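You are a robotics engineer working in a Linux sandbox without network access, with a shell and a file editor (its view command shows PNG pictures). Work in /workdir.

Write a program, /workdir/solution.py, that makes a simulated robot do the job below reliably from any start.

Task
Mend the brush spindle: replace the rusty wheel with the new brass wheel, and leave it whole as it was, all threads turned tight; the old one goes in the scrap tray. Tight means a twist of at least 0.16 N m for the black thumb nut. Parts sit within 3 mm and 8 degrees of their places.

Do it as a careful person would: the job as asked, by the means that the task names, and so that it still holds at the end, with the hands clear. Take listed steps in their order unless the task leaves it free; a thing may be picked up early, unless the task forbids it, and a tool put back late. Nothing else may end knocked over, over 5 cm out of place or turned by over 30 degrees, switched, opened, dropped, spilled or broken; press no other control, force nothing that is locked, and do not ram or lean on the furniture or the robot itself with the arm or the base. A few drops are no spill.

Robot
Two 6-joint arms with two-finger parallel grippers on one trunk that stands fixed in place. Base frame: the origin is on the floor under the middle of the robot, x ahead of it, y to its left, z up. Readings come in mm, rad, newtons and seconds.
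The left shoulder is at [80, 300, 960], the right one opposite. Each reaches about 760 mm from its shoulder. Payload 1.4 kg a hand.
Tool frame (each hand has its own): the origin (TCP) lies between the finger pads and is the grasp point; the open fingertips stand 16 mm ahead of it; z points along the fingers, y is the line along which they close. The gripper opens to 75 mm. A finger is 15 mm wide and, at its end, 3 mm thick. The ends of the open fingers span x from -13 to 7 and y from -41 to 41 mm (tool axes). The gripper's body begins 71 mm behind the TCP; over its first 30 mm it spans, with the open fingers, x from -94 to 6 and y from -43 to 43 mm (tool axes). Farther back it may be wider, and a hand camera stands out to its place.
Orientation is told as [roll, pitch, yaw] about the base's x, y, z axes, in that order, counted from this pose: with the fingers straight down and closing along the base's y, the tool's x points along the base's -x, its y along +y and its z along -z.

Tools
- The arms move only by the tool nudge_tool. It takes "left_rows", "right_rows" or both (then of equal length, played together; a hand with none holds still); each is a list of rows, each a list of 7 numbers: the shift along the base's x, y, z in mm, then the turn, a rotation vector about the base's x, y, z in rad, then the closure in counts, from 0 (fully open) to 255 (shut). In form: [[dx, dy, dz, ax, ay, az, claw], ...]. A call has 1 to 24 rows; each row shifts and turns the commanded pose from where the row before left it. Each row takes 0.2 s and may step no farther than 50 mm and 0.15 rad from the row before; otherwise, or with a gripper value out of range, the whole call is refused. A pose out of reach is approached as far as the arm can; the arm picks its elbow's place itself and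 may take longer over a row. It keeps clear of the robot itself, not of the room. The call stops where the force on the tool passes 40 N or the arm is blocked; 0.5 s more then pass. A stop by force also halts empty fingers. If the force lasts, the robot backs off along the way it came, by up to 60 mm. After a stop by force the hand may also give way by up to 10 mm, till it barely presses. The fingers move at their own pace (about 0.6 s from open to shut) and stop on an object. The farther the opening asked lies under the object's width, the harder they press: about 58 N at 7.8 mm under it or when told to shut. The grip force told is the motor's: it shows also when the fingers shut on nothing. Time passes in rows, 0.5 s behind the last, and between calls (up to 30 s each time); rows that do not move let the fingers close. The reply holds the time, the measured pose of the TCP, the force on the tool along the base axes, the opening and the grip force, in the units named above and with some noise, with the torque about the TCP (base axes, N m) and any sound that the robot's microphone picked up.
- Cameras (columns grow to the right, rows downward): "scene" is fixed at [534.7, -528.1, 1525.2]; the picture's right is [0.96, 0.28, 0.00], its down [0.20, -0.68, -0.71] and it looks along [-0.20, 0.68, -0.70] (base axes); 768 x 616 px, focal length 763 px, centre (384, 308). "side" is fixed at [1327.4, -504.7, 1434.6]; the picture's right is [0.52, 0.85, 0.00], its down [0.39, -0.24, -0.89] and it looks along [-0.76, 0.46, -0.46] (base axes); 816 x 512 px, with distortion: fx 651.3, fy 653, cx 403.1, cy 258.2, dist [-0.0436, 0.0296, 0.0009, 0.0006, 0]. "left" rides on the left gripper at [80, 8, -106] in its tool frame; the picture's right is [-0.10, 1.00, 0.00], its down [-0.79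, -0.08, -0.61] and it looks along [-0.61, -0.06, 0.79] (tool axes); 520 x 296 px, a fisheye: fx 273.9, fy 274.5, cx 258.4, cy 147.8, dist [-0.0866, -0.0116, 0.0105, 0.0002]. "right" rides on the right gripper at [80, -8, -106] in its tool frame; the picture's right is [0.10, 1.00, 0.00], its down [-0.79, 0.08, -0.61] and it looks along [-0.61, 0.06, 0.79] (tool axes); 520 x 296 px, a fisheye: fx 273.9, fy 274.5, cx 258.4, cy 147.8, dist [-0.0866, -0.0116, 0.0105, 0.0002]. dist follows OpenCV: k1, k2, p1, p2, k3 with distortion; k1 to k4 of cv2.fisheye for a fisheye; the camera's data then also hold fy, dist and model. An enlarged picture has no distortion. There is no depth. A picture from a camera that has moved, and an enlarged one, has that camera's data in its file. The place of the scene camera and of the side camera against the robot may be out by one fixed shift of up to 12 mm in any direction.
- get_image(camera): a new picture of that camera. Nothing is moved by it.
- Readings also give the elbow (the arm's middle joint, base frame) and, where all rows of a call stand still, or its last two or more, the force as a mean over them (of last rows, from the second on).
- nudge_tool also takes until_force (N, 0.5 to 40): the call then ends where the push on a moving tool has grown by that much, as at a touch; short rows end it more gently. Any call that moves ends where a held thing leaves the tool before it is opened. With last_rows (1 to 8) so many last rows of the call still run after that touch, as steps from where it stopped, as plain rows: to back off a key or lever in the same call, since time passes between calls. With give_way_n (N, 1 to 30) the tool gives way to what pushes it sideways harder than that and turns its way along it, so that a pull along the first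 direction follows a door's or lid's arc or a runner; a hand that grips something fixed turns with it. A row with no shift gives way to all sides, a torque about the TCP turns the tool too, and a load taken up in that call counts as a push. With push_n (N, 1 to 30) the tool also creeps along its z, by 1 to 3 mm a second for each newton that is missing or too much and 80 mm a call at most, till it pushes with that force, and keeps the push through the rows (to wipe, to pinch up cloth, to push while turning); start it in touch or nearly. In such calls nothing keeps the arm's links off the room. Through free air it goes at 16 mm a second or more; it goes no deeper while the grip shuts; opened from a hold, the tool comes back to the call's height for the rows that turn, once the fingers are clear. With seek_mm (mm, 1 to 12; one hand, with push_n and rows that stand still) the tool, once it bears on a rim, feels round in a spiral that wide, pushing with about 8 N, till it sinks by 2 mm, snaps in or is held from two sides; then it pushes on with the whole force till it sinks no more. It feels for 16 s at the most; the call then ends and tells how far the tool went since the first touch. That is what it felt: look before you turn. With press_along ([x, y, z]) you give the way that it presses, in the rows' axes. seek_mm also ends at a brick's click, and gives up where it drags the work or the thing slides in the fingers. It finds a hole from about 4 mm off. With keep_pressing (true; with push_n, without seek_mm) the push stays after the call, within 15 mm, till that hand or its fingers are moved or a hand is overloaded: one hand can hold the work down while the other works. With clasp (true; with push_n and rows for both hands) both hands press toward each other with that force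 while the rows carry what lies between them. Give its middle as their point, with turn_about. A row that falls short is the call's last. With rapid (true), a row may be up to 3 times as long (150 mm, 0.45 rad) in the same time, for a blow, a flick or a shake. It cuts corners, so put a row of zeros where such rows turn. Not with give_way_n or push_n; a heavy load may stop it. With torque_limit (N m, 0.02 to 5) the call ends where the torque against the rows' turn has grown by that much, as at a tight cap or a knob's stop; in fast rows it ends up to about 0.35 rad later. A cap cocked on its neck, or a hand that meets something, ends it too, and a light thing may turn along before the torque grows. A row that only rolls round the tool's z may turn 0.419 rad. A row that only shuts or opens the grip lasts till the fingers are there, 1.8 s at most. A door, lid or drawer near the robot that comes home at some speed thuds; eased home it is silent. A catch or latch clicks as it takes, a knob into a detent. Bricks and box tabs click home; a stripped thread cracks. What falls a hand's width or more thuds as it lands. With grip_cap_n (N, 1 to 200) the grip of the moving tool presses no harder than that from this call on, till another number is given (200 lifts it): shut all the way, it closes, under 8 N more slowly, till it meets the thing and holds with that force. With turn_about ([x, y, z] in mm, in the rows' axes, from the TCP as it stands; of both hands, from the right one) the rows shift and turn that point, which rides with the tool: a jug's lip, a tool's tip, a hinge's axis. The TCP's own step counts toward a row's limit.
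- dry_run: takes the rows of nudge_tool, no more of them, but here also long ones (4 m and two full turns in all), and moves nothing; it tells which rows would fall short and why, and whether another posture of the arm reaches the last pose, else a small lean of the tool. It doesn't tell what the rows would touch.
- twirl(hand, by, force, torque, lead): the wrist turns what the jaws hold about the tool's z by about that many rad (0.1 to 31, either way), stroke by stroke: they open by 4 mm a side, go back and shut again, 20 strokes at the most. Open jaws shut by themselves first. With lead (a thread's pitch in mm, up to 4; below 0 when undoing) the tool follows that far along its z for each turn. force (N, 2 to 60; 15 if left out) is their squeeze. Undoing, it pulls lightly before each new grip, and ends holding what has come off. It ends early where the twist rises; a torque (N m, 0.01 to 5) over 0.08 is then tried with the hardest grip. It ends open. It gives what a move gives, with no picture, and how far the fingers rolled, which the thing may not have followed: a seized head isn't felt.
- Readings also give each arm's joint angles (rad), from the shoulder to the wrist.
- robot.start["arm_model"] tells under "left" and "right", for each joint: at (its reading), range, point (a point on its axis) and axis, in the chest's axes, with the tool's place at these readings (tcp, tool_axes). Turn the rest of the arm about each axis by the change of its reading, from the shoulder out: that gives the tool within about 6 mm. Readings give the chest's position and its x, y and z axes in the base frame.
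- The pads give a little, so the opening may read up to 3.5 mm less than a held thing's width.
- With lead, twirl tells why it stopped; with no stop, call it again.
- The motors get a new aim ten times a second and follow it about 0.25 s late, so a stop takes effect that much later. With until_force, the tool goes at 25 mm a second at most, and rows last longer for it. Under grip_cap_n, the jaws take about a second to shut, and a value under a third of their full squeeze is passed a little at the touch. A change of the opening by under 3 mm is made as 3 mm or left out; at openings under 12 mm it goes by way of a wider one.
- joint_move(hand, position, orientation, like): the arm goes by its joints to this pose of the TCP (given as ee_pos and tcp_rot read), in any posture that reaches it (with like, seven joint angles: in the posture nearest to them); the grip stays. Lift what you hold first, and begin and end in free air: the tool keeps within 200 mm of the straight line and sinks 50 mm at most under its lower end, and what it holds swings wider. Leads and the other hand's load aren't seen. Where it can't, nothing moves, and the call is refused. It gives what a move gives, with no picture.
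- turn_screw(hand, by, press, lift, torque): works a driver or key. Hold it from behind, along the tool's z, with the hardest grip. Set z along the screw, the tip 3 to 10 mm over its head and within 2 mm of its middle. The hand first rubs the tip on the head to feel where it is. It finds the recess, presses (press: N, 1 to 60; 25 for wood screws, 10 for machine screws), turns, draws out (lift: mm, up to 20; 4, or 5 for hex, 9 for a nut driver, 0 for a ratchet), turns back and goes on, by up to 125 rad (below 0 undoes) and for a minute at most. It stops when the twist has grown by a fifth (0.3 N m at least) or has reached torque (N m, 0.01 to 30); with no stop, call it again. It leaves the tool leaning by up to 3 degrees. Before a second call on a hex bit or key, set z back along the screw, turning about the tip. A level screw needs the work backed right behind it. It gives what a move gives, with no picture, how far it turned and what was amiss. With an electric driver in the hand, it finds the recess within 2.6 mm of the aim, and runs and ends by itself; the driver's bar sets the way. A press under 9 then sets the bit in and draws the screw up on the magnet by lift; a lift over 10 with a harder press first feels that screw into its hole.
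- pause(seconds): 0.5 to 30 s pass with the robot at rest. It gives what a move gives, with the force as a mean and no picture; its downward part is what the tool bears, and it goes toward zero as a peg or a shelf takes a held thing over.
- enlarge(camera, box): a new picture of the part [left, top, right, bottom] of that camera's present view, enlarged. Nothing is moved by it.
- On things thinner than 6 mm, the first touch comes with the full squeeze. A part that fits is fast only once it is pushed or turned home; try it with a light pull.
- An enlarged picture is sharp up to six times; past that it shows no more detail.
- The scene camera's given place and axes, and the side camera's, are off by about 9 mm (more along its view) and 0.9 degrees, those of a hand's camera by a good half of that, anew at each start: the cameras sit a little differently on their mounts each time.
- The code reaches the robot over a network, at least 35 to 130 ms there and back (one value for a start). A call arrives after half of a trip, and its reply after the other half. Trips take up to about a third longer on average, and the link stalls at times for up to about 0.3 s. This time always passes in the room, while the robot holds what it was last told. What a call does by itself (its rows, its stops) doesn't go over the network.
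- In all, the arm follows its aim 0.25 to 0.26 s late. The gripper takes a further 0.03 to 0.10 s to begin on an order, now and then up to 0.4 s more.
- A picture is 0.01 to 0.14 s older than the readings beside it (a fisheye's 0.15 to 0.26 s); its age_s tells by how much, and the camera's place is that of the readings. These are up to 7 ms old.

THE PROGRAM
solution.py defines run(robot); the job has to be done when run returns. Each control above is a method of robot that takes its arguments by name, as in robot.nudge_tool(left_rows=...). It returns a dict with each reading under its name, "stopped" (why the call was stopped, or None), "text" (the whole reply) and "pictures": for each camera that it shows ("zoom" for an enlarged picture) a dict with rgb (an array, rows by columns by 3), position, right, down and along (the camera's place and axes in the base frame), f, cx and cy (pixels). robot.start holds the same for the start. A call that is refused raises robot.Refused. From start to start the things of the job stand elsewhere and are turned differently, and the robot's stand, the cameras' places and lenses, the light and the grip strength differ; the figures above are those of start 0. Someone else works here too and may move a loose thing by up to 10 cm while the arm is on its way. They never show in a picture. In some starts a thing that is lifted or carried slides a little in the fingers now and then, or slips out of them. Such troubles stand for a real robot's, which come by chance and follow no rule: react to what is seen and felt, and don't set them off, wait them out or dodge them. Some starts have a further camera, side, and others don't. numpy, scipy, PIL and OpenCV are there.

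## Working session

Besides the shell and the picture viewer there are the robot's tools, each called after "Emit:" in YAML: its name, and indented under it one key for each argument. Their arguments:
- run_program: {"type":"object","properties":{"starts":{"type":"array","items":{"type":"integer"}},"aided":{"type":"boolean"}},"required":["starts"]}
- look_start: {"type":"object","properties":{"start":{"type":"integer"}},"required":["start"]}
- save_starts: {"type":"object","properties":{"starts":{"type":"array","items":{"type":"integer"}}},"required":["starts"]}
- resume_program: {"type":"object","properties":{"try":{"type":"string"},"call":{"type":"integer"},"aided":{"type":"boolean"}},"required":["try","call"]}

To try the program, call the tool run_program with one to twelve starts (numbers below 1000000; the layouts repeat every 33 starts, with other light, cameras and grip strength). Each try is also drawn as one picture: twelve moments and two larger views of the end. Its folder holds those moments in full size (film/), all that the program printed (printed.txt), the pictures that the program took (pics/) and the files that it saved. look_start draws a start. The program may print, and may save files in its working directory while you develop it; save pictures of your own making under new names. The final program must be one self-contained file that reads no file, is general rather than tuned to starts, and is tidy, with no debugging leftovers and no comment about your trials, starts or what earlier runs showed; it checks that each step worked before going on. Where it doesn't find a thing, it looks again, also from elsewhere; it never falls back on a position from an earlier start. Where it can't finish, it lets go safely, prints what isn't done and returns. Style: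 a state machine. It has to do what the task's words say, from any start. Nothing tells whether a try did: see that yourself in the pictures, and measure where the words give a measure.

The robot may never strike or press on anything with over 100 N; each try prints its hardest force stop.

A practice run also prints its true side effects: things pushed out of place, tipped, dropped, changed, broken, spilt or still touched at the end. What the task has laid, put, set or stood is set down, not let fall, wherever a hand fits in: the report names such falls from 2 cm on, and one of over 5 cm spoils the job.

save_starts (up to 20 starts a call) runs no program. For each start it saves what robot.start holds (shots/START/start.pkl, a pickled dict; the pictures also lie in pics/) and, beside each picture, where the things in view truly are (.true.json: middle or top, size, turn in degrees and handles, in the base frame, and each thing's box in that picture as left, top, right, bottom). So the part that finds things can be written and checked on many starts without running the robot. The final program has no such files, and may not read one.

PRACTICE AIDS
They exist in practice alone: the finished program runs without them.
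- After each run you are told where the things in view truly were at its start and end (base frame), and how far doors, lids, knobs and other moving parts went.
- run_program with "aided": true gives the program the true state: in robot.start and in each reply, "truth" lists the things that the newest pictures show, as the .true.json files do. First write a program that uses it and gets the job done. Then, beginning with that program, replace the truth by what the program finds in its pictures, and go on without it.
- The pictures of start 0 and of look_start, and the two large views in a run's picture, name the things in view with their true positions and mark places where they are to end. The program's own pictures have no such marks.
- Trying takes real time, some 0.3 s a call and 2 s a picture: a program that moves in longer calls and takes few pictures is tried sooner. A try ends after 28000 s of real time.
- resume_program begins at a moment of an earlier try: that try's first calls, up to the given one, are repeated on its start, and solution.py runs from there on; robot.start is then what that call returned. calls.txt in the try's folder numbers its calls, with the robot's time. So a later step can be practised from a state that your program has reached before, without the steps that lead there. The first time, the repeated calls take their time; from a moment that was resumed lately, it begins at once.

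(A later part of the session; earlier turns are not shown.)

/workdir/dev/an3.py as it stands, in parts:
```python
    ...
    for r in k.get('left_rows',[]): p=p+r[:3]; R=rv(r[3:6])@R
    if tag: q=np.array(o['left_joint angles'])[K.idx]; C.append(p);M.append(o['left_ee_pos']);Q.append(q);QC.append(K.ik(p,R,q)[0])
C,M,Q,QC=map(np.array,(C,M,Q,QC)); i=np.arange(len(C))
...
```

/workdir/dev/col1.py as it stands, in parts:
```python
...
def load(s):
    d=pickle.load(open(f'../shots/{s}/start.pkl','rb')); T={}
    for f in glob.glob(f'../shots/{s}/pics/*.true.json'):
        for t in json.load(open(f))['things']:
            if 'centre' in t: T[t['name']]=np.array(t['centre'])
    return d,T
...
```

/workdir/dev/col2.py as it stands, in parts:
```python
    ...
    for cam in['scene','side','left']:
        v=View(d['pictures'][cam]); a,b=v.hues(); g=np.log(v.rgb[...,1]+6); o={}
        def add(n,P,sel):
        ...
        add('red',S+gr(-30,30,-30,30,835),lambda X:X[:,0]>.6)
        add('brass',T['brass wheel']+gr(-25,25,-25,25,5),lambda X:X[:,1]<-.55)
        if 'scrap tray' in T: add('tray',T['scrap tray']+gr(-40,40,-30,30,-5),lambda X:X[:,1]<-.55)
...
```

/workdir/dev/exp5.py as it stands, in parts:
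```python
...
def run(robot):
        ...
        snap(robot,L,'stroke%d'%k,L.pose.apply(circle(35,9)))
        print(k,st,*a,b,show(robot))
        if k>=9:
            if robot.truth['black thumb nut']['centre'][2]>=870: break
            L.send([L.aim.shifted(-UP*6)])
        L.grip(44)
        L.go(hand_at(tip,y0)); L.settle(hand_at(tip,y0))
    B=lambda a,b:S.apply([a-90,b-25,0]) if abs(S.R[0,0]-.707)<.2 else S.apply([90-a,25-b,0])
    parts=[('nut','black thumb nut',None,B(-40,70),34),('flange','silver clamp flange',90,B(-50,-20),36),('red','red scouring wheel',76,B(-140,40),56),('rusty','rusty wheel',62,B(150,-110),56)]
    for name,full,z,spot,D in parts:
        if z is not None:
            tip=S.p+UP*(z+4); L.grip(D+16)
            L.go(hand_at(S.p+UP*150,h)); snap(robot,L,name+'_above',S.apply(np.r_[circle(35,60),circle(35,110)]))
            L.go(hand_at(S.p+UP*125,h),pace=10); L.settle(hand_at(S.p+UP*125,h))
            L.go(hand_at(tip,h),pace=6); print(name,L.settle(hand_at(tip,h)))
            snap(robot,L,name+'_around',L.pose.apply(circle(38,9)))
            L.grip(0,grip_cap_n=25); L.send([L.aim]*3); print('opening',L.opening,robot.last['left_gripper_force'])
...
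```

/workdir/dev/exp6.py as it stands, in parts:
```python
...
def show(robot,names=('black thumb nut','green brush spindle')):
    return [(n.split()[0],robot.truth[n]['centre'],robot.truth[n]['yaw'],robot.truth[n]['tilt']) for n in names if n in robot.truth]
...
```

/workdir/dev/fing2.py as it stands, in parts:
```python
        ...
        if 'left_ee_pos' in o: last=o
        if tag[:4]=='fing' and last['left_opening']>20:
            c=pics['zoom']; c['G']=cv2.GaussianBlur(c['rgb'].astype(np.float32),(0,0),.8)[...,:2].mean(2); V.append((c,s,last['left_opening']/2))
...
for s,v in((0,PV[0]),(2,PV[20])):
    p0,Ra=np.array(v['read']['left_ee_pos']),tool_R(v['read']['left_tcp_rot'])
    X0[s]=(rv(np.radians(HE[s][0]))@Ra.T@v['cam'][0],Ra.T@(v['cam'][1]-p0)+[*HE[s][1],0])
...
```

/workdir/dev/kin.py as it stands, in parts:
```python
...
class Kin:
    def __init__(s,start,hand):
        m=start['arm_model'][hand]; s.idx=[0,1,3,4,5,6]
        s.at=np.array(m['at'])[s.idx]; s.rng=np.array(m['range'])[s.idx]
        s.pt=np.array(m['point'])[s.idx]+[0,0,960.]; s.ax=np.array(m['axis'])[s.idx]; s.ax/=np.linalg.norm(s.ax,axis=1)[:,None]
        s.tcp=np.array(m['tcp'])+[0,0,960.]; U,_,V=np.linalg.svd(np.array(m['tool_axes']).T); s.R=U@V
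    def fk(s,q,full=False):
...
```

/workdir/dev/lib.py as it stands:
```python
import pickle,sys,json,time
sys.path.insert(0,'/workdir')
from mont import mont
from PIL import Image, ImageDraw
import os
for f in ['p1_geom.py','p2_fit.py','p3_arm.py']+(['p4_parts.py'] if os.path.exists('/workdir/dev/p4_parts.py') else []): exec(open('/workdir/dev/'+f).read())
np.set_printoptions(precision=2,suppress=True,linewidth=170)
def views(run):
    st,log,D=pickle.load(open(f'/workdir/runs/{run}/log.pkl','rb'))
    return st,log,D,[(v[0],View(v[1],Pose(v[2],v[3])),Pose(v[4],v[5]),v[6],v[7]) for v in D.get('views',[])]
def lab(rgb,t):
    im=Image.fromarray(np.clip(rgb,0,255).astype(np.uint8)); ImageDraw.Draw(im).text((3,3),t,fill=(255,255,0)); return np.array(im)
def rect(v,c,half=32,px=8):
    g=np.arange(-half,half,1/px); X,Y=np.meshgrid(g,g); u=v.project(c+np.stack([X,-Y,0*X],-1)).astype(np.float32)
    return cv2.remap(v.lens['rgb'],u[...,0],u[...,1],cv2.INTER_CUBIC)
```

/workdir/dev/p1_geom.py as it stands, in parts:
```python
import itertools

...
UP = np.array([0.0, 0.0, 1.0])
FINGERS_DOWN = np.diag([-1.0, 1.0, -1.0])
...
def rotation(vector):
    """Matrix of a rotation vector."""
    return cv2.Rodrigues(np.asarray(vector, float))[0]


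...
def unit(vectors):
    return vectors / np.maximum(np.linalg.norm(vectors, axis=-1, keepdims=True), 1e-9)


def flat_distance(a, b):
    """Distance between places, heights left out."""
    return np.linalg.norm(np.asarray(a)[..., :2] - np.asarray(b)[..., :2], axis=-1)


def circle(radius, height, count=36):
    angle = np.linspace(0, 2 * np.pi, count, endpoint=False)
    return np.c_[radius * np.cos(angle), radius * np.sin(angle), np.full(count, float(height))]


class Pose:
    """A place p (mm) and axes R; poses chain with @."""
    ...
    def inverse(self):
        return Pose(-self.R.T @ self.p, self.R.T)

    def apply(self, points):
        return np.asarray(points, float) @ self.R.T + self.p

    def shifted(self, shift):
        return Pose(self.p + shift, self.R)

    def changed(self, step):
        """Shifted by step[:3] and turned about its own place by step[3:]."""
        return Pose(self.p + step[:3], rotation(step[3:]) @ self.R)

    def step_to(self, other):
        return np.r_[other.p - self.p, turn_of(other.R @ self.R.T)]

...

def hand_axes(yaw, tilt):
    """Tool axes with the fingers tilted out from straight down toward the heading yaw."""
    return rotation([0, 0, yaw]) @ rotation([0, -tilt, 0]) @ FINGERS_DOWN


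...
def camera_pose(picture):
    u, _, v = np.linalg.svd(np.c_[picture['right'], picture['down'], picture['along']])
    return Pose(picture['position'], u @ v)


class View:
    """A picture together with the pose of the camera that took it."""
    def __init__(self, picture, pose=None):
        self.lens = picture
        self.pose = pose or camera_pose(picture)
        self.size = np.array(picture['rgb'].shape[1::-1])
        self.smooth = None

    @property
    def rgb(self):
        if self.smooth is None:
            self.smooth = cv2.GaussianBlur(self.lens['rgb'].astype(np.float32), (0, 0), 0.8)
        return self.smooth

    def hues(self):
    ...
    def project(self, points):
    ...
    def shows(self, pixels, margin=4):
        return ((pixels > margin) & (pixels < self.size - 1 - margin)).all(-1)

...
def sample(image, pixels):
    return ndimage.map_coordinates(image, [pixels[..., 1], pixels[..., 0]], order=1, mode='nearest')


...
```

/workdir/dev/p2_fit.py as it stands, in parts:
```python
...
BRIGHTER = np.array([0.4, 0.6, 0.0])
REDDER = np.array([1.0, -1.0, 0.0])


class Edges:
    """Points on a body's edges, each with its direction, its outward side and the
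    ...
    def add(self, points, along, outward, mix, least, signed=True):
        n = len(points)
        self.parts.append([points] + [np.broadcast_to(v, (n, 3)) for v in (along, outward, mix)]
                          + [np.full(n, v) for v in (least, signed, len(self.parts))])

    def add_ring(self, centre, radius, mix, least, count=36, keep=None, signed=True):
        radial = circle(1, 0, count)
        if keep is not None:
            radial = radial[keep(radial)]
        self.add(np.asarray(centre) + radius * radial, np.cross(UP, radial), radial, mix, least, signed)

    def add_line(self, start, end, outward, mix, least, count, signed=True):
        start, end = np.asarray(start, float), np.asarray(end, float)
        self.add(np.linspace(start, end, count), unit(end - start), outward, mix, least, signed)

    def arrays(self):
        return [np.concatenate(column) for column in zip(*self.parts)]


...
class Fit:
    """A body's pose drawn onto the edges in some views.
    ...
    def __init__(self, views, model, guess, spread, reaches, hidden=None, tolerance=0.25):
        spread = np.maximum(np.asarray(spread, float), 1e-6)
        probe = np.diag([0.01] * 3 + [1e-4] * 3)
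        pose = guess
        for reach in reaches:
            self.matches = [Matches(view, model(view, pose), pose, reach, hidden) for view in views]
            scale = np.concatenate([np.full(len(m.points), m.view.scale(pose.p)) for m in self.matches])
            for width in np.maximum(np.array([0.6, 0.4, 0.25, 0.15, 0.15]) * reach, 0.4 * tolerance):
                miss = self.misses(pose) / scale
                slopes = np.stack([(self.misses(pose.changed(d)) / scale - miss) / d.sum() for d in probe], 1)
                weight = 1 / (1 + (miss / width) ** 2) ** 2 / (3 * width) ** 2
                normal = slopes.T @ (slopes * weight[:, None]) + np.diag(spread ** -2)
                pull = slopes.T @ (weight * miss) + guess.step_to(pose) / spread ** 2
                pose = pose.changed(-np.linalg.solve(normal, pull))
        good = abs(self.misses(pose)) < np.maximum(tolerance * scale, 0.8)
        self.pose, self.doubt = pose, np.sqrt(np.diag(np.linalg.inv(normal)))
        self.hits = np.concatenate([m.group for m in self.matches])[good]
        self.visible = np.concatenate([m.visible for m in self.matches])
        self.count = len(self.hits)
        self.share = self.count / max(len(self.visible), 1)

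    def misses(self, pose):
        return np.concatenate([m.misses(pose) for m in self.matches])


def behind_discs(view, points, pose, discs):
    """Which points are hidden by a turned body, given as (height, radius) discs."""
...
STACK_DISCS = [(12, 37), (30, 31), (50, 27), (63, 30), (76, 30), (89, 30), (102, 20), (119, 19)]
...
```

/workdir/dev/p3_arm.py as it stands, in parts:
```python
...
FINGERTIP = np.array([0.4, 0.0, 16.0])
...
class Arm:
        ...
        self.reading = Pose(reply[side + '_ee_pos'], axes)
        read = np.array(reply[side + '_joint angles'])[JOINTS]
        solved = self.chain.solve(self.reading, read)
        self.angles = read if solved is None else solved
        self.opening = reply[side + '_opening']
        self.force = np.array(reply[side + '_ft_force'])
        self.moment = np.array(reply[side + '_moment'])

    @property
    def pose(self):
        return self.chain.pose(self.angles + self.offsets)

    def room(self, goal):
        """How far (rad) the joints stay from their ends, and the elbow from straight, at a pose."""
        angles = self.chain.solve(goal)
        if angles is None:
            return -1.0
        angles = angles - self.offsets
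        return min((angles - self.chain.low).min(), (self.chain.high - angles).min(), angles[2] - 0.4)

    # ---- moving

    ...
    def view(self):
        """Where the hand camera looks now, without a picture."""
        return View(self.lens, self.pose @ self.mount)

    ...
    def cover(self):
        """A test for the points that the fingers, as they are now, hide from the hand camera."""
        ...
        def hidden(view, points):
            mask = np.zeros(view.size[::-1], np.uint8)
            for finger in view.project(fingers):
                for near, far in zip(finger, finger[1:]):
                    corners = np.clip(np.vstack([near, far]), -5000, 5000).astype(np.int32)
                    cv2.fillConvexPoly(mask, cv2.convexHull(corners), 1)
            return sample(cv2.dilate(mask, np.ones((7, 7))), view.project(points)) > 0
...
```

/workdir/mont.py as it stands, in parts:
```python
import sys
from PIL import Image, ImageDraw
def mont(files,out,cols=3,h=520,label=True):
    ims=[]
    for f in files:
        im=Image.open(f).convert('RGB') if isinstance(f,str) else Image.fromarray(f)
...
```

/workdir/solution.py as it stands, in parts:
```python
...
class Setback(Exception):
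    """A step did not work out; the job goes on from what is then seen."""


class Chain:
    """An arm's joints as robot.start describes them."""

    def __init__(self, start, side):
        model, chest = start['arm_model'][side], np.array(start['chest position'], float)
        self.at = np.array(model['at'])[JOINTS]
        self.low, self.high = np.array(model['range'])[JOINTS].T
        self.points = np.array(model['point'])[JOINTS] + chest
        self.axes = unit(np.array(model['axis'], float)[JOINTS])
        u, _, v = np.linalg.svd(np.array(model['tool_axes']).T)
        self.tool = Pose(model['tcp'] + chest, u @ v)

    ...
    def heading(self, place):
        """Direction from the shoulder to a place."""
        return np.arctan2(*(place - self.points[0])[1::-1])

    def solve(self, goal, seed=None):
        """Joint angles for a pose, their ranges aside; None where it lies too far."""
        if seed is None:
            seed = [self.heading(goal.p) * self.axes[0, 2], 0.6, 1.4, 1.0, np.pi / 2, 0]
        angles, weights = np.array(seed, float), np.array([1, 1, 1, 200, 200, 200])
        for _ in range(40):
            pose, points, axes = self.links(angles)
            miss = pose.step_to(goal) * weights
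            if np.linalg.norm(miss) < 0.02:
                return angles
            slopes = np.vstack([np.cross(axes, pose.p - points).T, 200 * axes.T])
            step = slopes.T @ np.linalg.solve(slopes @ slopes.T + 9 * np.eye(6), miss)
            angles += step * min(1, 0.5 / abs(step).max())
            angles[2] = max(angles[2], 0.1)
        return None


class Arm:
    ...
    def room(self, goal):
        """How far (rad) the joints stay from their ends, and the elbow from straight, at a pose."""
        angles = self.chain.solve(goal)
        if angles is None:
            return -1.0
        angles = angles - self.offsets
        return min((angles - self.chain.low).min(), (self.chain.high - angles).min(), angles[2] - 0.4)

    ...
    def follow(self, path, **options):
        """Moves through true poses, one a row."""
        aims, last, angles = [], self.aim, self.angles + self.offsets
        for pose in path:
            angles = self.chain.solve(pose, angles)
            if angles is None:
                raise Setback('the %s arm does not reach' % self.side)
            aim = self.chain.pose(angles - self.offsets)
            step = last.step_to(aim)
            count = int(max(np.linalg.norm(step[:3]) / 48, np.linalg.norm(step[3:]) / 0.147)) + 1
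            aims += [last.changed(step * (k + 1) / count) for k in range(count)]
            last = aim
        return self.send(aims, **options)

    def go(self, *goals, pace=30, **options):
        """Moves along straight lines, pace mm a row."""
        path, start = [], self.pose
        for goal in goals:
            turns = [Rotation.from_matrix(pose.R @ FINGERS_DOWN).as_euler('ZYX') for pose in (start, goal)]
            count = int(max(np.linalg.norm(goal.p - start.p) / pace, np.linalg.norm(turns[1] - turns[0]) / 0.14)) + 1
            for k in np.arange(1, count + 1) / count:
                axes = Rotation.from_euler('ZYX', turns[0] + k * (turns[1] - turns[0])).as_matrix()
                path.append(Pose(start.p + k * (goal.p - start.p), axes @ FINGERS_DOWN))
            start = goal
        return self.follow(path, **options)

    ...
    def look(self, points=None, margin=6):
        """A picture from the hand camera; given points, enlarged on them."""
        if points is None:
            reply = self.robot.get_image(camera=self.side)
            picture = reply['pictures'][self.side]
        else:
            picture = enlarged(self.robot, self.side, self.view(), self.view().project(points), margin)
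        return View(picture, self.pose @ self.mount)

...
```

```bash
cd /workdir/dev; cp p3_arm.py old_p3.py; python3 - <<'E'
s=open('p2_fit.py').read()
s=s.replace("""REDDER = np.array([1.0, -1.0, 0.0])
""","""REDDER = np.array([1.0, -1.0, 0.0])
BLUER = np.array([-0.5, -0.5, 1.0])
PALER = np.array([0.2, 0.3, 0.5])
""")
a=s.index("    def add_ring("); b=s.index("    def add_line(")
s=s[:a]+'''    def add_ring(self, centre, radius, mix, least, count):
        radial = circle(1, 0, count)
        self.add(centre + radius * radial, np.cross(UP, radial), radial, mix, least)

    def add_outline(self, eye, corners, pick, mix, least, signed=True):
        """The outline of a turned shape, from its (radius, height) corners: pick is
        np.argmax for its outside and np.argmin for a bore."""
        corners, radial = np.array(corners, float), circle(1, 0, 48)
        slant = -(radial @ eye) / (eye[2] - corners[0, 1])
        chosen = corners[pick(corners[:, 0] + corners[:, 1] * slant[:, None], axis=1)]
        self.add(radial * chosen[:, :1] + UP * chosen[:, 1:], np.cross(UP, radial), radial, mix, least, signed)

'''+s[b:]
s=s.replace('''    def add_line(self, start, end, outward, mix, least, count, signed=True):''','''    def add_line(self, start, end, outward, mix, least, count):''').replace("unit(end - start), outward, mix, least, signed)","unit(end - start), outward, mix, least)")
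s=s.replace('''        self.share = self.count / max(len(self.visible), 1)
''','''        self.share = self.count / max(len(self.visible), 1)

    def found(self, edge):
        """How many points of one edge were matched."""
        return int((self.hits == edge).sum())
''')
open('p2_fit.py','w').write(s)

s=open('p1_geom.py').read()
s=s.replace('''def hand_axes(yaw, tilt):''','''def righting(axis):
    """The shortest turn that stands an axis upright."""
    return rotation(unit(np.cross(axis, UP)) * np.arccos(np.clip(axis[2], -1, 1)))


def hand_axes(yaw, tilt):''')
s=s.replace('''    @property
    def lean(self):''','''    @property
    def yaw(self):
        return np.arctan2(self.R[1, 0], self.R[0, 0])

    @property
    def lean(self):''')
s=s.replace('''        self.smooth = None

    @property
    def rgb(self):
        if self.smooth is None:
            self.smooth = cv2.GaussianBlur(self.lens['rgb'].astype(np.float32), (0, 0), 0.8)
        return self.smooth
''','''
    @functools.cached_property
    def rgb(self):
        return cv2.GaussianBlur(self.lens['rgb'].astype(np.float32), (0, 0), 0.8)
''').replace("import itertools","import functools\nimport itertools")
open('p1_geom.py','w').write(s)
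E
cat > p4_parts.py <<'E'


# ---------------------------------------------------------------- the loose things

# Hues as View.hues gives them, less the hue of the board's wood.
WOOD, RED, RUST, GOLD, GREY, GREEN, TABLE = range(7)
HUES = np.array([(0, 0), (0.52, 0.28), (0.22, -0.06), (-0.02, -0.48), (-0.24, 0.27), (-0.63, 0.05), (-0.33, 0.14)])
TRAY_HALF = np.array([65.0, 48.0])
TRAY_FOOT, TRAY_FLOOR, TRAY_RIM = -9.0, -5.0, 13.0


class Part:
    """A ring of the stack. Its origin lies in its lower face; seat is that face's height on the spindle."""

    def __init__(self, name, radius, height, seat, tint, bore, rim=None):
        self.name, self.radius, self.height, self.seat, self.tint = name, radius, height, seat, tint
        self.bore, self.rim = bore, rim
        self.bore_radius = min(r for r, _ in bore)
        self.discs = [(0, radius + 2), (height / 2, radius + 2), (height, radius + 2)]

    def edges(self, view, pose):
        eye = pose.inverse().apply(view.pose.p)
        edges = Edges()
        edges.add_outline(eye, self.bore, np.argmin, BRIGHTER, 3)
        if self.rim:
            edges.add_outline(eye, self.rim[0], np.argmax, *self.rim[1:])
        return edges

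    def outline(self, margin):
        return np.vstack([circle(self.radius + margin, z, 12) for z in (0, self.height)])


WHEEL_BORE = [(6.65, 13.5), (7.1, 14)]
RUSTY_WHEEL = Part('rusty wheel', 27.5, 14, 62, RUST, WHEEL_BORE)
BRASS_WHEEL = Part('brass wheel', 27.5, 14, 62, GOLD, WHEEL_BORE, ([(14.0, 14)], BLUER, 5))
RED_WHEEL = Part('red wheel', 28, 14, 76, RED, WHEEL_BORE, ([(26, 14), (28, 12), (28, 2), (26, 0)], -REDDER, 8))
FLANGE = Part('flange', 18, 12, 90, GREY, [(6.6, 11.5), (7.1, 12)], ([(17.3, 12), (18, 11.3)], PALER, 6, False))
NUT = Part('nut', 16.7, 18, 102, GREY, [(5.32, 18)], ([(16.3, 18), (16.7, 17), (16.7, 1), (16.3, 0)], PALER, 6, False))
PITCH = 1.5


class Plan:
    """A view redrawn as seen from above, on a square of a level plane."""

    def __init__(self, view, centre, half, cell, hidden):
        self.cell = cell
        self.steps = np.arange(-(half // cell), half // cell + 1) * cell
        self.points = centre + np.stack(np.meshgrid(self.steps, self.steps, [0.0], indexing='ij'), -1)[:, :, 0]
        flat = self.points.reshape(-1, 3)
        pixels = view.project(flat)
        steep = flat_distance(flat, view.pose.p) < 3 * (view.pose.p[2] - centre[2])
        self.seen = (view.shows(pixels, 1) & steep & ~hidden(view, flat)).reshape(self.points.shape[:2])
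        self.logs = np.log(np.stack([sample(view.rgb[..., c], pixels) for c in range(3)], -1) + 6
                           ).reshape(self.points.shape)

    def tints(self, wood):
        """The nearest of HUES for each cell; -1 where it is not seen."""
        hue = self.logs[..., [0, 2]] - self.logs[..., 1:2] - wood
        return np.where(self.seen, ((hue[..., None, :] - HUES) ** 2).sum(-1).argmin(-1), -1)

    def mean(self, values, inner, outer):
        """For each cell, the mean of the values in a ring about it."""
        steps = self.steps[abs(self.steps) <= outer]
        radius = np.hypot(*np.meshgrid(steps, steps))
        ring = ((radius >= inner) & (radius <= outer)).astype(np.float32)
        return cv2.filter2D(values.astype(np.float32), -1, ring / ring.sum(), borderType=cv2.BORDER_REPLICATE)


def part_spots(plan, wood, part):
    """Places of the part, by a dark bore in a face of its colour, in a plan at its top's height."""
    tints, level, bore = plan.tints(wood), plan.logs.mean(-1), part.bore_radius
    like = (tints == part.tint) | ((tints == TABLE) & (part.tint == GREY))
    dark = plan.mean(level, bore + 1, bore + 4) - plan.mean(level, 0, bore - 1)
    face = plan.mean(like, bore + 2, part.radius - 3)
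    score = face * np.tanh(np.maximum(dark, 0)) * (face > 0.5) * (plan.mean(plan.seen, 0, bore + 3) > 0.9)
    peaks = (score > 0.08) & (score == ndimage.maximum_filter(score, int(16 / plan.cell)))
    return plan.points[peaks][np.argsort(-score[peaks])][:4] - UP * part.height


def fit_part(view, part, guess, spread, hidden):
    """The part's fit near a guess, or None where its bore does not show there."""
    fit = Fit([view], part.edges, guess, spread, (2.5, 1.5, 0.8, 0.5), hidden, 0.4)
    rim_seen = part.rim is None or fit.found(1) >= 12
    return fit if fit.found(0) >= 28 and rim_seen else None


def find_tray(view, centre, half, wood, hidden):
    """The tray's middle on its floor, or None; centre is a point on the board's level."""
    plans = [Plan(view, centre + UP * z, half, 3, hidden) for z in (TRAY_FOOT, TRAY_RIM)]
    tints = np.array([plan.tints(wood) for plan in plans])
    inside, outside = (tints == GOLD).all(0), ((tints != GOLD) & (tints >= 0)).any(0)
    steps = plans[0].steps[abs(plans[0].steps) <= 105]
    best, place = 0.45, None
    for yaw in np.arange(0, np.pi, np.pi / 24):
        beyond = (abs(np.stack(np.meshgrid(steps, steps), -1) @ rotation(UP * yaw)[:2, :2]) - TRAY_HALF + 2).max(-1)
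        shape = ((beyond < 0) * 1.0 - ((beyond > 0) & (beyond < 20))) / (beyond < 0).sum()
        score = (cv2.filter2D(inside.astype(np.float32), -1, shape, borderType=cv2.BORDER_CONSTANT)
                 - cv2.filter2D(outside.astype(np.float32), -1, np.maximum(shape, 0), borderType=cv2.BORDER_CONSTANT))
        if score.max() > best:
            best, place = score.max(), plans[0].points.reshape(-1, 3)[score.argmax()]
    return None if place is None else place + UP * (TRAY_FLOOR - TRAY_FOOT)
E
cat > g4.py <<'E'
exec(open('lib.py').read())
none=lambda v,p:np.zeros(len(p),bool)
P=dict(nut=NUT,flange=FLANGE,red=RED_WHEEL,rusty=RUSTY_WHEEL,brass=BRASS_WHEEL)
wood=np.array([.27,-.35])
class Fake(Arm):
    def __init__(s,P,op): s.P=P; s.opening=op
    pose=property(lambda s:s.P)
for run in['008_start0','009_start0']:
  st,log,D,V=views(run); S=Pose(*D['S'])
  for tag,v,T,op,tr in V:
    n,_,k=tag.partition('_'); hid=Fake(T,op).cover()
    if k in('set','45','150'):
        p=P[n]; c=T.apply(FINGERTIP)*[1,1,0]+UP*S.p[2]; t=time.time()
        sp=part_spots(Plan(v,c+UP*p.height,45,1,hid),wood,p); f=fit_part(v,p,Pose(sp[0]),[3,3,.5,.005,.005,0],hid) if len(sp) else None
        print(tag,len(sp),sp[0]-c if len(sp) else None,(f.pose.p-c,f.found(0),f.found(1)) if f else None,round(time.time()-t,2))
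    if k in('lifted','low','gripped'):
        p=P[n]; c=T.apply(FINGERTIP)-UP*3.5
        sp=part_spots(Plan(v,c+UP*p.height,45,1,hid),wood,p); f=fit_part(v,p,Pose(sp[0]),[4,4,4,.1,.1,0],hid) if len(sp) else None
        print('   ',tag,len(sp),sp[0]-c if len(sp) else None,(T.inverse().apply(f.pose.p),np.degrees(T.R.T@f.pose.R[:,2]),f.found(0),f.found(1),f.doubt[:3]) if f else None)
    if k=='150full' or n=='overview':
        t=time.time(); h2=lambda v,q:hid(v,q)|behind_discs(v,q,S,STACK_DISCS)
        print(tag,{m:[tuple((x-S.p)[:2].round().astype(int).tolist()) for x in part_spots(Plan(v,S.p+UP*p.height,330,1.5,h2),wood,p)] for m,p in P.items()},find_tray(v,S.p,450,wood,hid),round(time.time()-t,1))
E
python3 g4.py
```

```text
    nut_lifted 2 [ 0. -1.  0.] (array([ 0.87,  0.05, 19.54]), array([-13.74,  -0.57, -55.62]), 48, 17, array([1.12, 1.43, 1.22]))
    nut_low 1 [0. 0. 0.] (array([ 0.8 ,  0.02, 19.66]), array([-13.75,  -0.63, -55.62]), 48, 17, array([1.86, 0.29, 1.22]))
nut_set 1 [-1. -1.  0.] (array([-0.87,  0.02,  0.06]), 48, 29) 0.03
nut_45 1 [4. 0. 0.] (array([3.79, 0.91, 0.05]), 48, 26) 0.03
nut_150 1 [3. 2. 0.] (array([3.85, 2.2 , 0.04]), 48, 19) 0.03
nut_150full {'nut': [(-54, 124), (-135, -154), (-128, -170), (-117, -192)], 'flange': [(-51, 124), (-134, -165), (-126, -180), (-116, -202)], 'red': [], 'rusty': [], 'brass': [(33, -284), (86, -330), (69, -318), (144, -292)]} [545.1  -83.14 741.35] 1.0
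    flange_gripped 2 [-1.  1.  0.] (array([ 1.92, -0.1 , 18.69]), array([-14.27,   0.06, -55.49]), 28, 33, array([1.39, 0.49, 1.11]))
    flange_lifted 2 [0. 0. 0.] (array([ 1.78, -0.08, 18.76]), array([-14.06,   0.09, -55.54]), 31, 33, array([1.38, 0.49, 1.12]))
    flange_low 1 [0. 0. 0.] (array([ 1.7 , -0.12, 18.97]), array([-14.02,   0.14, -55.55]), 37, 33, array([1.45, 0.3 , 1.11]))
flange_set 1 [-1. -3.  0.] (array([-1.28, -3.27,  0.01]), 45, 42) 0.03
flange_45 1 [ 0. -1.  0.] (array([ 1.37, -1.08,  0.05]), 46, 48) 0.03
flange_150 1 [1. 0. 0.] (array([ 2.49,  0.57, -0.07]), 42, 46) 0.03
flange_150full {'nut': [(-130, 68), (-54, 124), (-244, -230), (-252, -202)], 'flange': [(-128, 68), (-50, 124), (-246, -238), (-254, -210)], 'red': [], 'rusty': [], 'brass': [(-122, -32), (30, -290), (62, -321), (42, -302)]} [545.1  -83.14 741.35] 1.0
    red_gripped 2 [4. 6. 0.] None
    red_lifted 3 [1. 0. 0.] (array([-0.34, -0.19, 19.04]), array([-13.88,   0.03, -55.59]), 48, 31, array([0.52, 0.22, 0.42]))
    red_low 2 [ 1. -1.  0.] (array([-0.25, -0.17, 18.97]), array([-14.03,   0.01, -55.55]), 48, 28, array([0.54, 0.22, 0.42]))
red_set 2 [-1.  2.  0.] (array([-0.79,  3.42,  0.23]), 48, 31) 0.03
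red_45 1 [3. 3. 0.] (array([4.37, 3.8 , 0.16]), 47, 46) 0.03
red_150 1 [4. 3. 0.] (array([ 4.32,  4.36, -0.16]), 48, 47) 0.03
red_150full {'nut': [(-132, 70), (-56, 126), (-147, -132), (-128, -156)], 'flange': [(-128, 69), (-51, 124), (-146, -140), (-123, -165)], 'red': [(-144, 176), (146, 188)], 'rusty': [], 'brass': [(-123, -28), (132, -284), (52, -226), (36, -213)]} None 1.0
    rusty_gripped 2 [-2.  9.  0.] None
    rusty_lifted 3 [-4.  1.  0.] (array([ 3.32,  0.12, 19.13]), array([-14.91,  -0.34, -55.32]), 48, 0, array([1.8 , 0.72, 1.41]))
    rusty_low 3 [-3.  2.  0.] (array([ 3.17,  0.06, 19.32]), array([-14.87,  -0.13, -55.33]), 48, 0, array([1.43, 1.22, 1.34]))
rusty_set 3 [-1.  1.  0.] (array([-0.04, -0.12,  0.19]), 48, 0) 0.02
rusty_45 3 [ 1. -1.  0.] (array([ 2.19, -1.8 ,  0.14]), 48, 0) 0.02
rusty_150 3 [ 0. -2.  0.] (array([ 1.13, -1.2 ,  0.06]), 48, 0) 0.02
rusty_150full {'nut': [(-296, -316), (74, 146), (222, -80), (202, -104)], 'flange': [(-300, -321), (80, 153), (212, -104), (230, -82)], 'red': [], 'rusty': [(-51, -141)], 'brass': [(32, -298), (52, -321), (160, -321), (39, -267)]} [551.1  -98.14 741.35] 1.0
overview {'nut': [(-130, 68), (-56, 123), (-200, -108), (201, -90)], 'flange': [(-128, 68), (-52, 124), (210, -93), (-201, -111)], 'red': [(-144, 174)], 'rusty': [(-56, -135)], 'brass': [(-123, -32), (27, -291)]} None 1.0
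overview {'nut': [(-129, 66), (-52, 123), (-320, -321), (-316, -330)], 'flange': [(-126, 66), (-50, 124), (-320, -330), (-201, -110)], 'red': [(-141, 174)], 'rusty': [(-51, -136)], 'brass': [(-120, -33), (32, -294), (58, -321), (42, -252)]} [545.1  -86.14 741.35] 1.0
overview {'nut': [(-128, 60), (-52, 122), (220, -76), (207, -93)], 'flange': [(-126, 64), (-50, 128), (214, -92), (228, -75)], 'red': [(-138, 168)], 'rusty': [(-51, -136)], 'brass': [(-120, -34), (154, -316), (141, -320), (93, -250)]} None 1.0
brass_150 1 [-3. -1.  0.] (array([-1.64, -0.2 ,  0.03]), 42, 48) 0.02
brass_45 1 [-3.  0.  0.] (array([-2.14, -0.54,  0.08]), 46, 48) 0.03
brass_set 3 [-3.  0.  0.] (array([-1.95, -0.36,  0.24]), 46, 48) 0.03
    brass_gripped 2 [-2.  1.  0.] (array([ 3.36, -0.  , 17.73]), array([-14.67,  -0.04, -55.39]), 44, 48, array([0.81, 0.5 , 0.66]))
    brass_lifted 3 [-1.  0.  0.] (array([ 3.38,  0.05, 17.6 ]), array([-14.62,  -0.05, -55.4 ]), 39, 48, array([0.8 , 0.5 , 0.67]))
```

```bash
cd /workdir/dev; cat > g5.py <<'E'
exec(open('lib.py').read())
wood=np.array([.27,-.35])
class Fake(Arm):
    def __init__(s,P,op): s.P=P; s.opening=op
    pose=property(lambda s:s.P)
COL=np.array([[150,110,70],[220,40,40],[140,60,20],[250,220,0],[150,150,160],[20,130,60],[170,220,170],[0,0,0]],np.uint8)
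st,log,D,V=views('008_start0'); S=Pose(*D['S']); out=[]
dy=(S.yaw+np.pi/4+np.pi/2)%np.pi-np.pi/2; tr=S.p+rotation(UP*dy)@[101.5,-304.3,0]; print(tr)
for tag,v,T,op,_ in V:
    if tag=='rusty_150full':
        hid=Fake(T,op).cover()
        for z in(TRAY_FOOT,TRAY_RIM):
            p=Plan(v,tr+UP*z,130,.5,hid); 
            for im in(np.exp(p.logs).clip(0,255).astype(np.uint8),COL[p.tints(wood)]):
                im=im.copy(); c=(np.array([[1,1],[1,-1],[-1,-1],[-1,1]])*TRAY_HALF)@rotation(UP*(dy-np.radians(44)))[:2,:2].T
                cv2.polylines(im,[(c[:,::-1]*2+260).astype(np.int32)],True,(0,255,255),1); out.append(im)
    if tag=='overview' or tag=='flange_150full':
        hid=Fake(T,op).cover(); p=Plan(v,S.p,390,1.5,hid); out.append(COL[p.tints(wood)])
mont(out,'/tmp/m.png',4,450)
E
python3 g5.py
```

```text
[550.03 -91.61 746.35]
```

View /tmp/m.png

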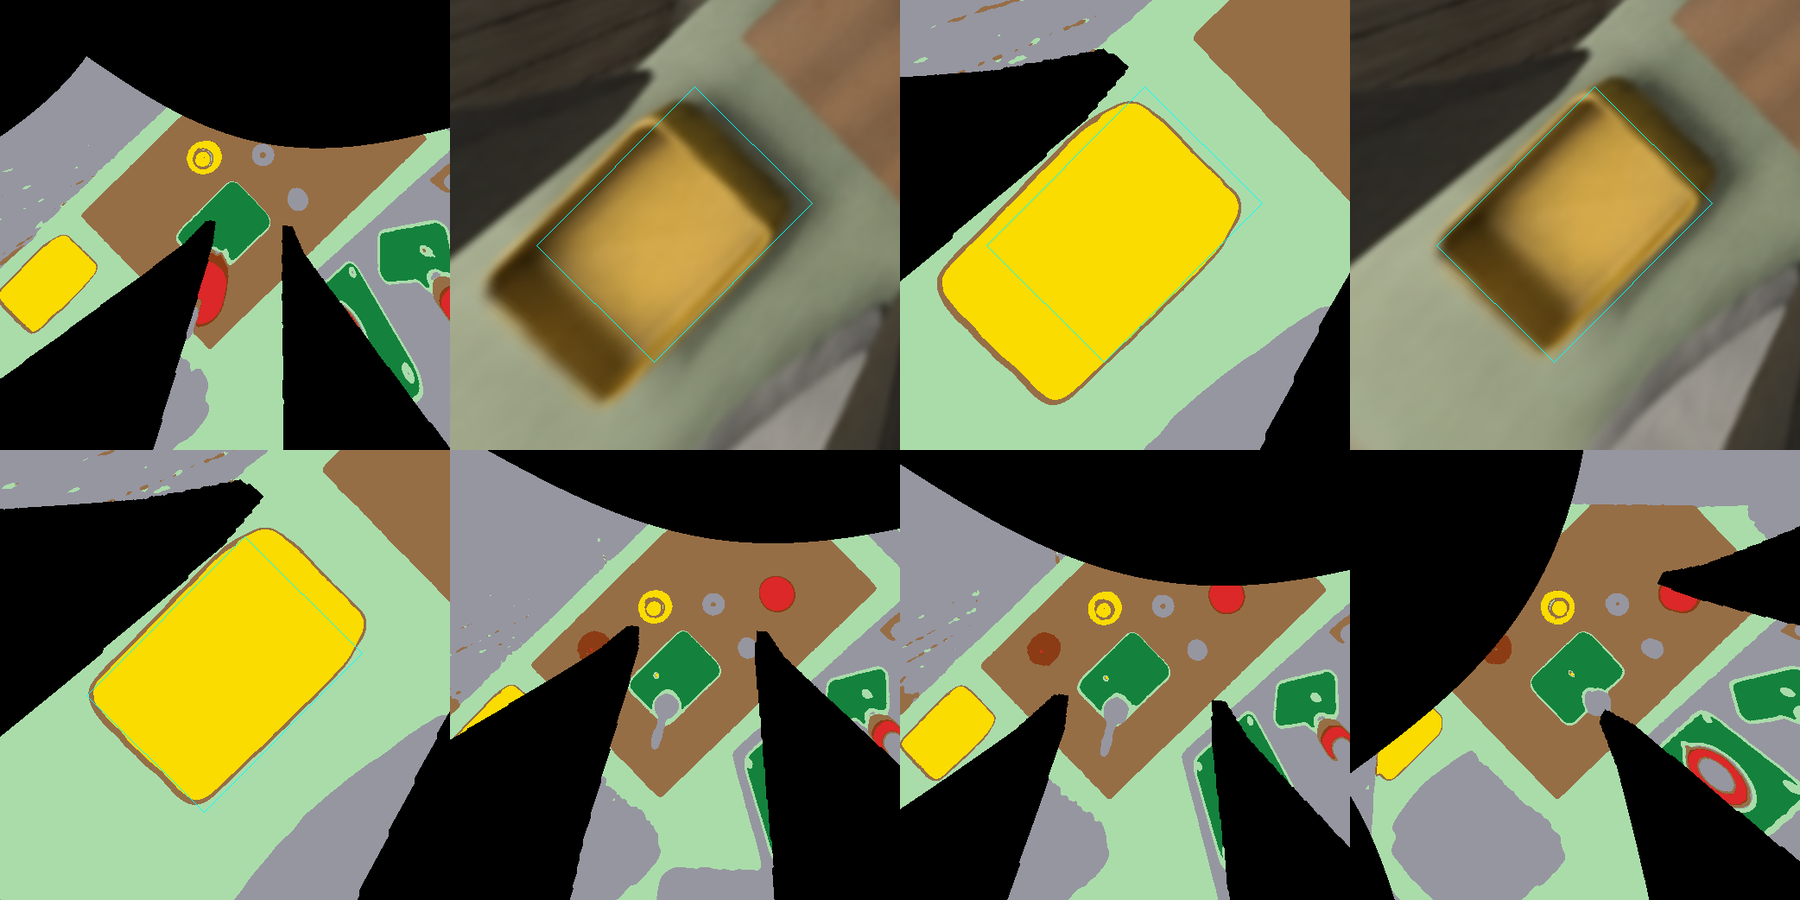

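```bash
cd /workdir/dev; python3 - <<'E'
s=open('p4_parts.py').read()
s=s.replace("TRAY_FOOT, TRAY_FLOOR, TRAY_RIM = -9.0, -5.0, 13.0","TRAY_FLOOR, TRAY_FOOT, TRAY_RIM = -5.0, -2.0, 13.0")
s=s.replace("""    like = (tints == part.tint) | ((tints == TABLE) & (part.tint == GREY))
""","""    like = tints == part.tint
""")
s=s.replace("""    score = face * np.tanh(np.maximum(dark, 0)) * (face > 0.5) * (plan.mean(plan.seen, 0, bore + 3) > 0.9)
""","""    alone = plan.mean(like, part.radius + 10, part.radius + 16) < 0.6
    score = face * np.tanh(np.maximum(dark, 0)) * ((face > 0.5) & alone & (plan.mean(plan.seen, 0, bore + 3) > 0.9))
""")
open('p4_parts.py','w').write(s)
E
cat > p3_arm.py <<'E'


# ---------------------------------------------------------------- the arms

JOINTS = [0, 1, 3, 4, 5, 6]
FULL_OPENING = 75.0
FINGERTIP = np.array([0.4, 0.0, 16.0])
FINGERTIP_HALF = 5.3
# A finger's outline as the hand camera sees it; y counts from its pad.
FINGER_LINES = [((-3.0, 0.06, 16), (4.0, 0.06, 16), -1),
                ((-8.16, -0.06, 12), (-21.98, 0.23, -3), -1),
                ((6.34, 3.24, 13), (6.37, 5.89, -2), 1)]
# A finger's sections: z, how far it reaches toward -x, its thickness.
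FINGER_SECTIONS = [(16.5, -5.5, 3.5), (-4, -24, 7), (-30, -46, 19), (-55, -80, 31), (-71, -94, 36)]


class Setback(Exception):
    """A step did not work out; the job goes on from what is then seen."""


class Chain:
    """An arm's joints as robot.start describes them."""

    def __init__(self, start, side):
        model, chest = start['arm_model'][side], np.array(start['chest position'], float)
        self.at = np.array(model['at'])[JOINTS]
        self.low, self.high = np.array(model['range'])[JOINTS].T
        self.points = np.array(model['point'])[JOINTS] + chest
        self.axes = unit(np.array(model['axis'], float)[JOINTS])
        u, _, v = np.linalg.svd(np.array(model['tool_axes']).T)
        self.tool = Pose(model['tcp'] + chest, u @ v)
        self.shoulder = np.r_[self.points[0, :2], chest[2]]

    def links(self, angles):
        R, shift, points, axes = np.eye(3), np.zeros(3), [], []
        for point, axis, change in zip(self.points, self.axes, angles - self.at):
            points.append(R @ point + shift)
            axes.append(R @ axis)
            R = R @ rotation(axis * change)
            shift = points[-1] - R @ point
        return Pose(shift, R) @ self.tool, np.array(points), np.array(axes)

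    def pose(self, angles):
        return self.links(angles)[0]

    def heading(self, place):
        """Direction from the shoulder to a place."""
        return np.arctan2(*(place - self.shoulder)[1::-1])

    def solve(self, goal, seed=None):
        """Joint angles for a pose, their ranges aside; None where it lies too far."""
        if seed is None:
            seed = [self.heading(goal.p) * self.axes[0, 2], 0.6, 1.4, 1.0, np.pi / 2, 0]
        angles, weights = np.array(seed, float), np.array([1, 1, 1, 200, 200, 200])
        for _ in range(40):
            pose, points, axes = self.links(angles)
            miss = pose.step_to(goal) * weights
            if np.linalg.norm(miss) < 0.02:
                return angles
            slopes = np.vstack([np.cross(axes, pose.p - points).T, 200 * axes.T])
            step = slopes.T @ np.linalg.solve(slopes @ slopes.T + 9 * np.eye(6), miss)
            angles += step * min(1, 0.5 / abs(step).max())
            angles[2] = max(angles[2], 0.1)
        return None


class Arm:
    """One arm, moved by true poses: it learns its joints' offsets and its camera's seat."""

    def __init__(self, robot, side):
        self.robot, self.side = robot, side
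        self.chain = Chain(robot.start, side)
        self.offsets = np.zeros(6)
        self.lens = robot.start['pictures'][side]
        self.note(robot.start)
        self.told_mount = self.mount = self.reading.inverse() @ camera_pose(self.lens)
        self.aim = self.reading
        self.claw = 0
        self.drag = 3.0
        self.finger_matches = []

    def note(self, reply):
        side = self.side
        axes = Rotation.from_euler('xyz', reply[side + '_tcp_rot']).as_matrix() @ FINGERS_DOWN
        self.reading = Pose(reply[side + '_ee_pos'], axes)
        read = np.array(reply[side + '_joint angles'])[JOINTS]
        solved = self.chain.solve(self.reading, read)
        self.angles = read if solved is None else solved
        self.opening = reply[side + '_opening']
        self.twist = reply[side + '_moment'][2]

    @property
    def pose(self):
        return self.chain.pose(self.angles + self.offsets)

    @property
    def tip(self):
        return self.pose.apply(FINGERTIP)

    @property
    def lag(self):
        """How far the tool stands above its command."""
        return self.reading.p[2] - self.aim.p[2]

    def room(self, goal):
        """How far (rad) the joints stay from their ends, and the elbow from straight, at a pose."""
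        angles = self.chain.solve(goal)
        if angles is None:
            return -1.0
        angles = angles - self.offsets
        return min((angles - self.chain.low).min(), (self.chain.high - angles).min(), angles[2] - 0.4)

    def reaches(self, *goals):
        """Whether these poses are within the joints' ranges and clear of the robot itself."""
        if min(map(self.room, goals)) < 0.05:
            return False
        aims = [self.aim] + [self.chain.pose(self.chain.solve(goal) - self.offsets) for goal in goals]
        rows = [[*map(float, a.step_to(b)), self.claw] for a, b in zip(aims, aims[1:])]
        return not self.robot.dry_run(**{self.side + '_rows': rows}).get(self.side + ' hand would fall short')

    # ---- moving

    def send(self, aims, **options):
        """Drives the motors through these read poses, one a row."""
        for first in range(0, len(aims), 24):
            rows = []
            for aim in aims[first:first + 24]:
                rows.append([*map(float, self.aim.step_to(aim)), self.claw])
                self.aim = aim
            reply = self.robot.nudge_tool(**{self.side + '_rows': rows}, **options)
            self.note(reply)
            if reply['stopped'] or np.linalg.norm(self.aim.p - self.reading.p) > 30:
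                self.aim = self.reading
                raise Setback('the %s arm stopped short: %s' % (self.side, reply['stopped']))

    def follow(self, path):
        """Moves through true poses and comes to rest."""
        aims, last, angles = [], self.aim, self.angles + self.offsets
        for pose in path:
            angles = self.chain.solve(pose, angles)
            if angles is None:
                raise Setback('the %s arm does not reach' % self.side)
            aim = self.chain.pose(angles - self.offsets)
            step = last.step_to(aim)
            count = int(max(np.linalg.norm(step[:3]) / 48, np.linalg.norm(step[3:]) / 0.147)) + 1
            aims += [last.changed(step * (k + 1) / count) for k in range(count)]
            last = aim
        self.send(aims + [last])

    def go(self, *goals, pace=30):
        """Moves along straight lines, pace mm a row."""
        path, start = [], self.pose
        for goal in goals:
            turns = [Rotation.from_matrix(pose.R @ FINGERS_DOWN).as_euler('ZYX') for pose in (start, goal)]
            count = int(max(np.linalg.norm(goal.p - start.p) / pace, np.linalg.norm(turns[1] - turns[0]) / 0.14)) + 1
            for k in np.arange(1, count + 1) / count:
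                axes = Rotation.from_euler('ZYX', turns[0] + k * (turns[1] - turns[0])).as_matrix()
                path.append(Pose(start.p + k * (goal.p - start.p), axes @ FINGERS_DOWN))
            start = goal
        self.follow(path)

    def settle(self, goal, sideways=0.6, upright=1.5):
        """Works the sticking joints onto a pose in free air."""
        for attempt in range(12):
            miss, ease = self.pose.step_to(goal), 1 + max(attempt - 5, 0) / 6
            if np.linalg.norm(miss[:2]) < sideways * ease and abs(miss[2]) < upright * ease:
                return
            self.send([self.aim.changed(0.6 * miss)])

    def lower(self, goal, play=0.0):
        """Sinks onto a pose, steering back where it strays more than play from the upright through it.

        Ends, barely pressing, where something holds the tool up; gives the height that is left."""
        drags = []
        while True:
            miss, lag, height = self.pose.step_to(goal), self.lag, self.reading.p[2]
            if miss[2] > -0.6:
                break
            drag = max(drags[-6:] + [self.drag] * (len(drags) < 3))
            if lag > drag + 6:
                self.send([self.aim.shifted(UP * (lag - drag))])
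                break
            steer = 0.6 * unit(miss[:2]) * max(np.linalg.norm(miss[:2]) - play, 0) * (lag < drag + 3)
            sink = np.clip(-0.5 * miss[2], 1.5, 3.0)
            self.send([self.aim.changed(np.r_[steer, -sink, 0.4 * miss[3:]])])
            if height - self.reading.p[2] > 1.2:
                drags.append(min(lag, 10))
        if len(drags) >= 3:
            self.drag = max(drags[-6:])
        return -miss[2]

    def grip(self, opening, **options):
        self.claw = int(round(255 * (1 - np.clip(opening / FULL_OPENING, 0, 1))))
        self.send([self.aim], **options)

    # ---- seeing

    def look(self, points=None, margin=6):
        """A picture from the hand camera; given points, enlarged on them."""
        view = View(self.lens, self.pose @ self.mount)
        if points is None:
            return View(self.robot.get_image(camera=self.side)['pictures'][self.side], view.pose)
        return enlarged(self.robot, self.side, view, view.project(points), margin)

    def finger_points(self, opening):
        """Corners of both fingers' sections in the tool frame."""
        return np.array([[[[x, side * y, z] for x in (7.5, back) for y in (opening / 2, opening / 2 + thick)]
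                          for z, back, thick in FINGER_SECTIONS] for side in (1, -1)])

    def behind_fingers(self, view, points):
        """Which points the fingers, as they are now, hide from the hand camera."""
        mask = np.zeros(view.size[::-1], np.uint8)
        for finger in view.project(self.pose.apply(self.finger_points(self.opening))):
            for near, far in zip(finger, finger[1:]):
                corners = np.clip(np.vstack([near, far]), -5000, 5000).astype(np.int32)
                cv2.fillConvexPoly(mask, cv2.convexHull(corners), 1)
        return sample(cv2.dilate(mask, np.ones((7, 7))), view.project(points)) > 0

    # ---- calibration

    def measure_fingers(self):
        """Finds the camera's seat from the fingers' outlines, if they show."""
        pad, tool = self.opening / 2, self.pose
        edges = Edges()
        for side, (start, end, outward) in itertools.product((1, -1), FINGER_LINES):
            mirror = np.array([1, side, 1])
            edges.add_line(np.add(start, [0, pad, 0]) * mirror, np.add(end, [0, pad, 0]) * mirror,
                           [0, side * outward, 0], BRIGHTER, 8, 14)
        view = self.look(tool.apply(edges.arrays()[0]), 22)
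        fits = [Fit([view], lambda *_: edges, tool.shifted(tool.R @ [x, y, 0]), [6, 6, 6, 0.01, 0.01, 0.01],
                    (6, 3, 1.5, 0.7)) for x, y in ((0, 0), (7, 0), (-7, 0), (0, 6), (0, -6))]
        fit = max(fits, key=lambda fit: fit.count)
        if fit.share > 0.6 and min(fit.found(2), fit.found(5)) >= 5:
            self.mount = fit.pose.inverse() @ view.pose
            fit.matches[0].view = View(view.lens, Pose())
            self.finger_matches.append(fit.matches[0])

    def calibrate(self, sightings, spindle):
        """Fits the joints' offsets and the camera's seat to sightings of the upright spindle.

        A sighting is the joint angles and the spindle's pose against the camera. Gives the
        spindle's pose, or None where the sightings do not agree."""
        spread = np.array([0.035] * 6 + [4, 4, 4, 0.007, 0.007, 0.007] + [60, 60, 60, 1])
        middle = Pose(UP * 70)

        def unpack(x):
            place = Pose(spindle.p + x[12:15], rotation(UP * (spindle.yaw + x[15])))
            return x[:6], self.told_mount.changed(x[6:12]), place

        def strains(x):
            offsets, mount, place = unpack(x)
            steps = [(self.chain.pose(angles + offsets) @ mount @ seen @ middle).step_to(place @ middle)
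                     / [0.7, 0.7, 0.5, 0.003, 0.003, 0.003] for angles, seen in sightings]
            return np.concatenate(steps + [x / spread])

        def misses(x):
            camera = unpack(x)[1].inverse()
            return np.concatenate([strains(x)] + [m.misses(camera) / 2 for m in self.finger_matches])

        first = np.r_[self.offsets, self.told_mount.step_to(self.mount), np.zeros(4)]
        x = least_squares(misses, first, loss='soft_l1', f_scale=2, x_scale=spread).x
        if abs(strains(x)).max() > 4.5 and len(sightings) > 1:
            return None
        self.offsets, self.mount, place = unpack(x)
        return place


def enlarged(robot, camera, view, pixels, margin):
    """The enlarged part of a camera's view that holds these pixels."""
    low = np.clip(pixels.reshape(-1, 2).min(0) - margin, 0, view.size - 16)
    high = np.clip(pixels.reshape(-1, 2).max(0) + margin, low + 16, view.size)
    reply = robot.enlarge(camera=camera, box=[int(v) for v in (*low, *high)])
    return View(reply['pictures']['zoom'], view.pose)
E
python3 - <<'E'
import pickle
for r in ['003_start0','004_start0','004_start2','005_start2']:
    try: x=pickle.load(open(f'/workdir/runs/{r}/log.pkl','rb'))
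    except Exception as e: continue
    n=0
    for l in x[1]:
        if l[0]=='dry_run' and n<3: print(r,l[2],{k:v for k,v in l[3].items()}); n+=1
E
```

```text
(no output)
```

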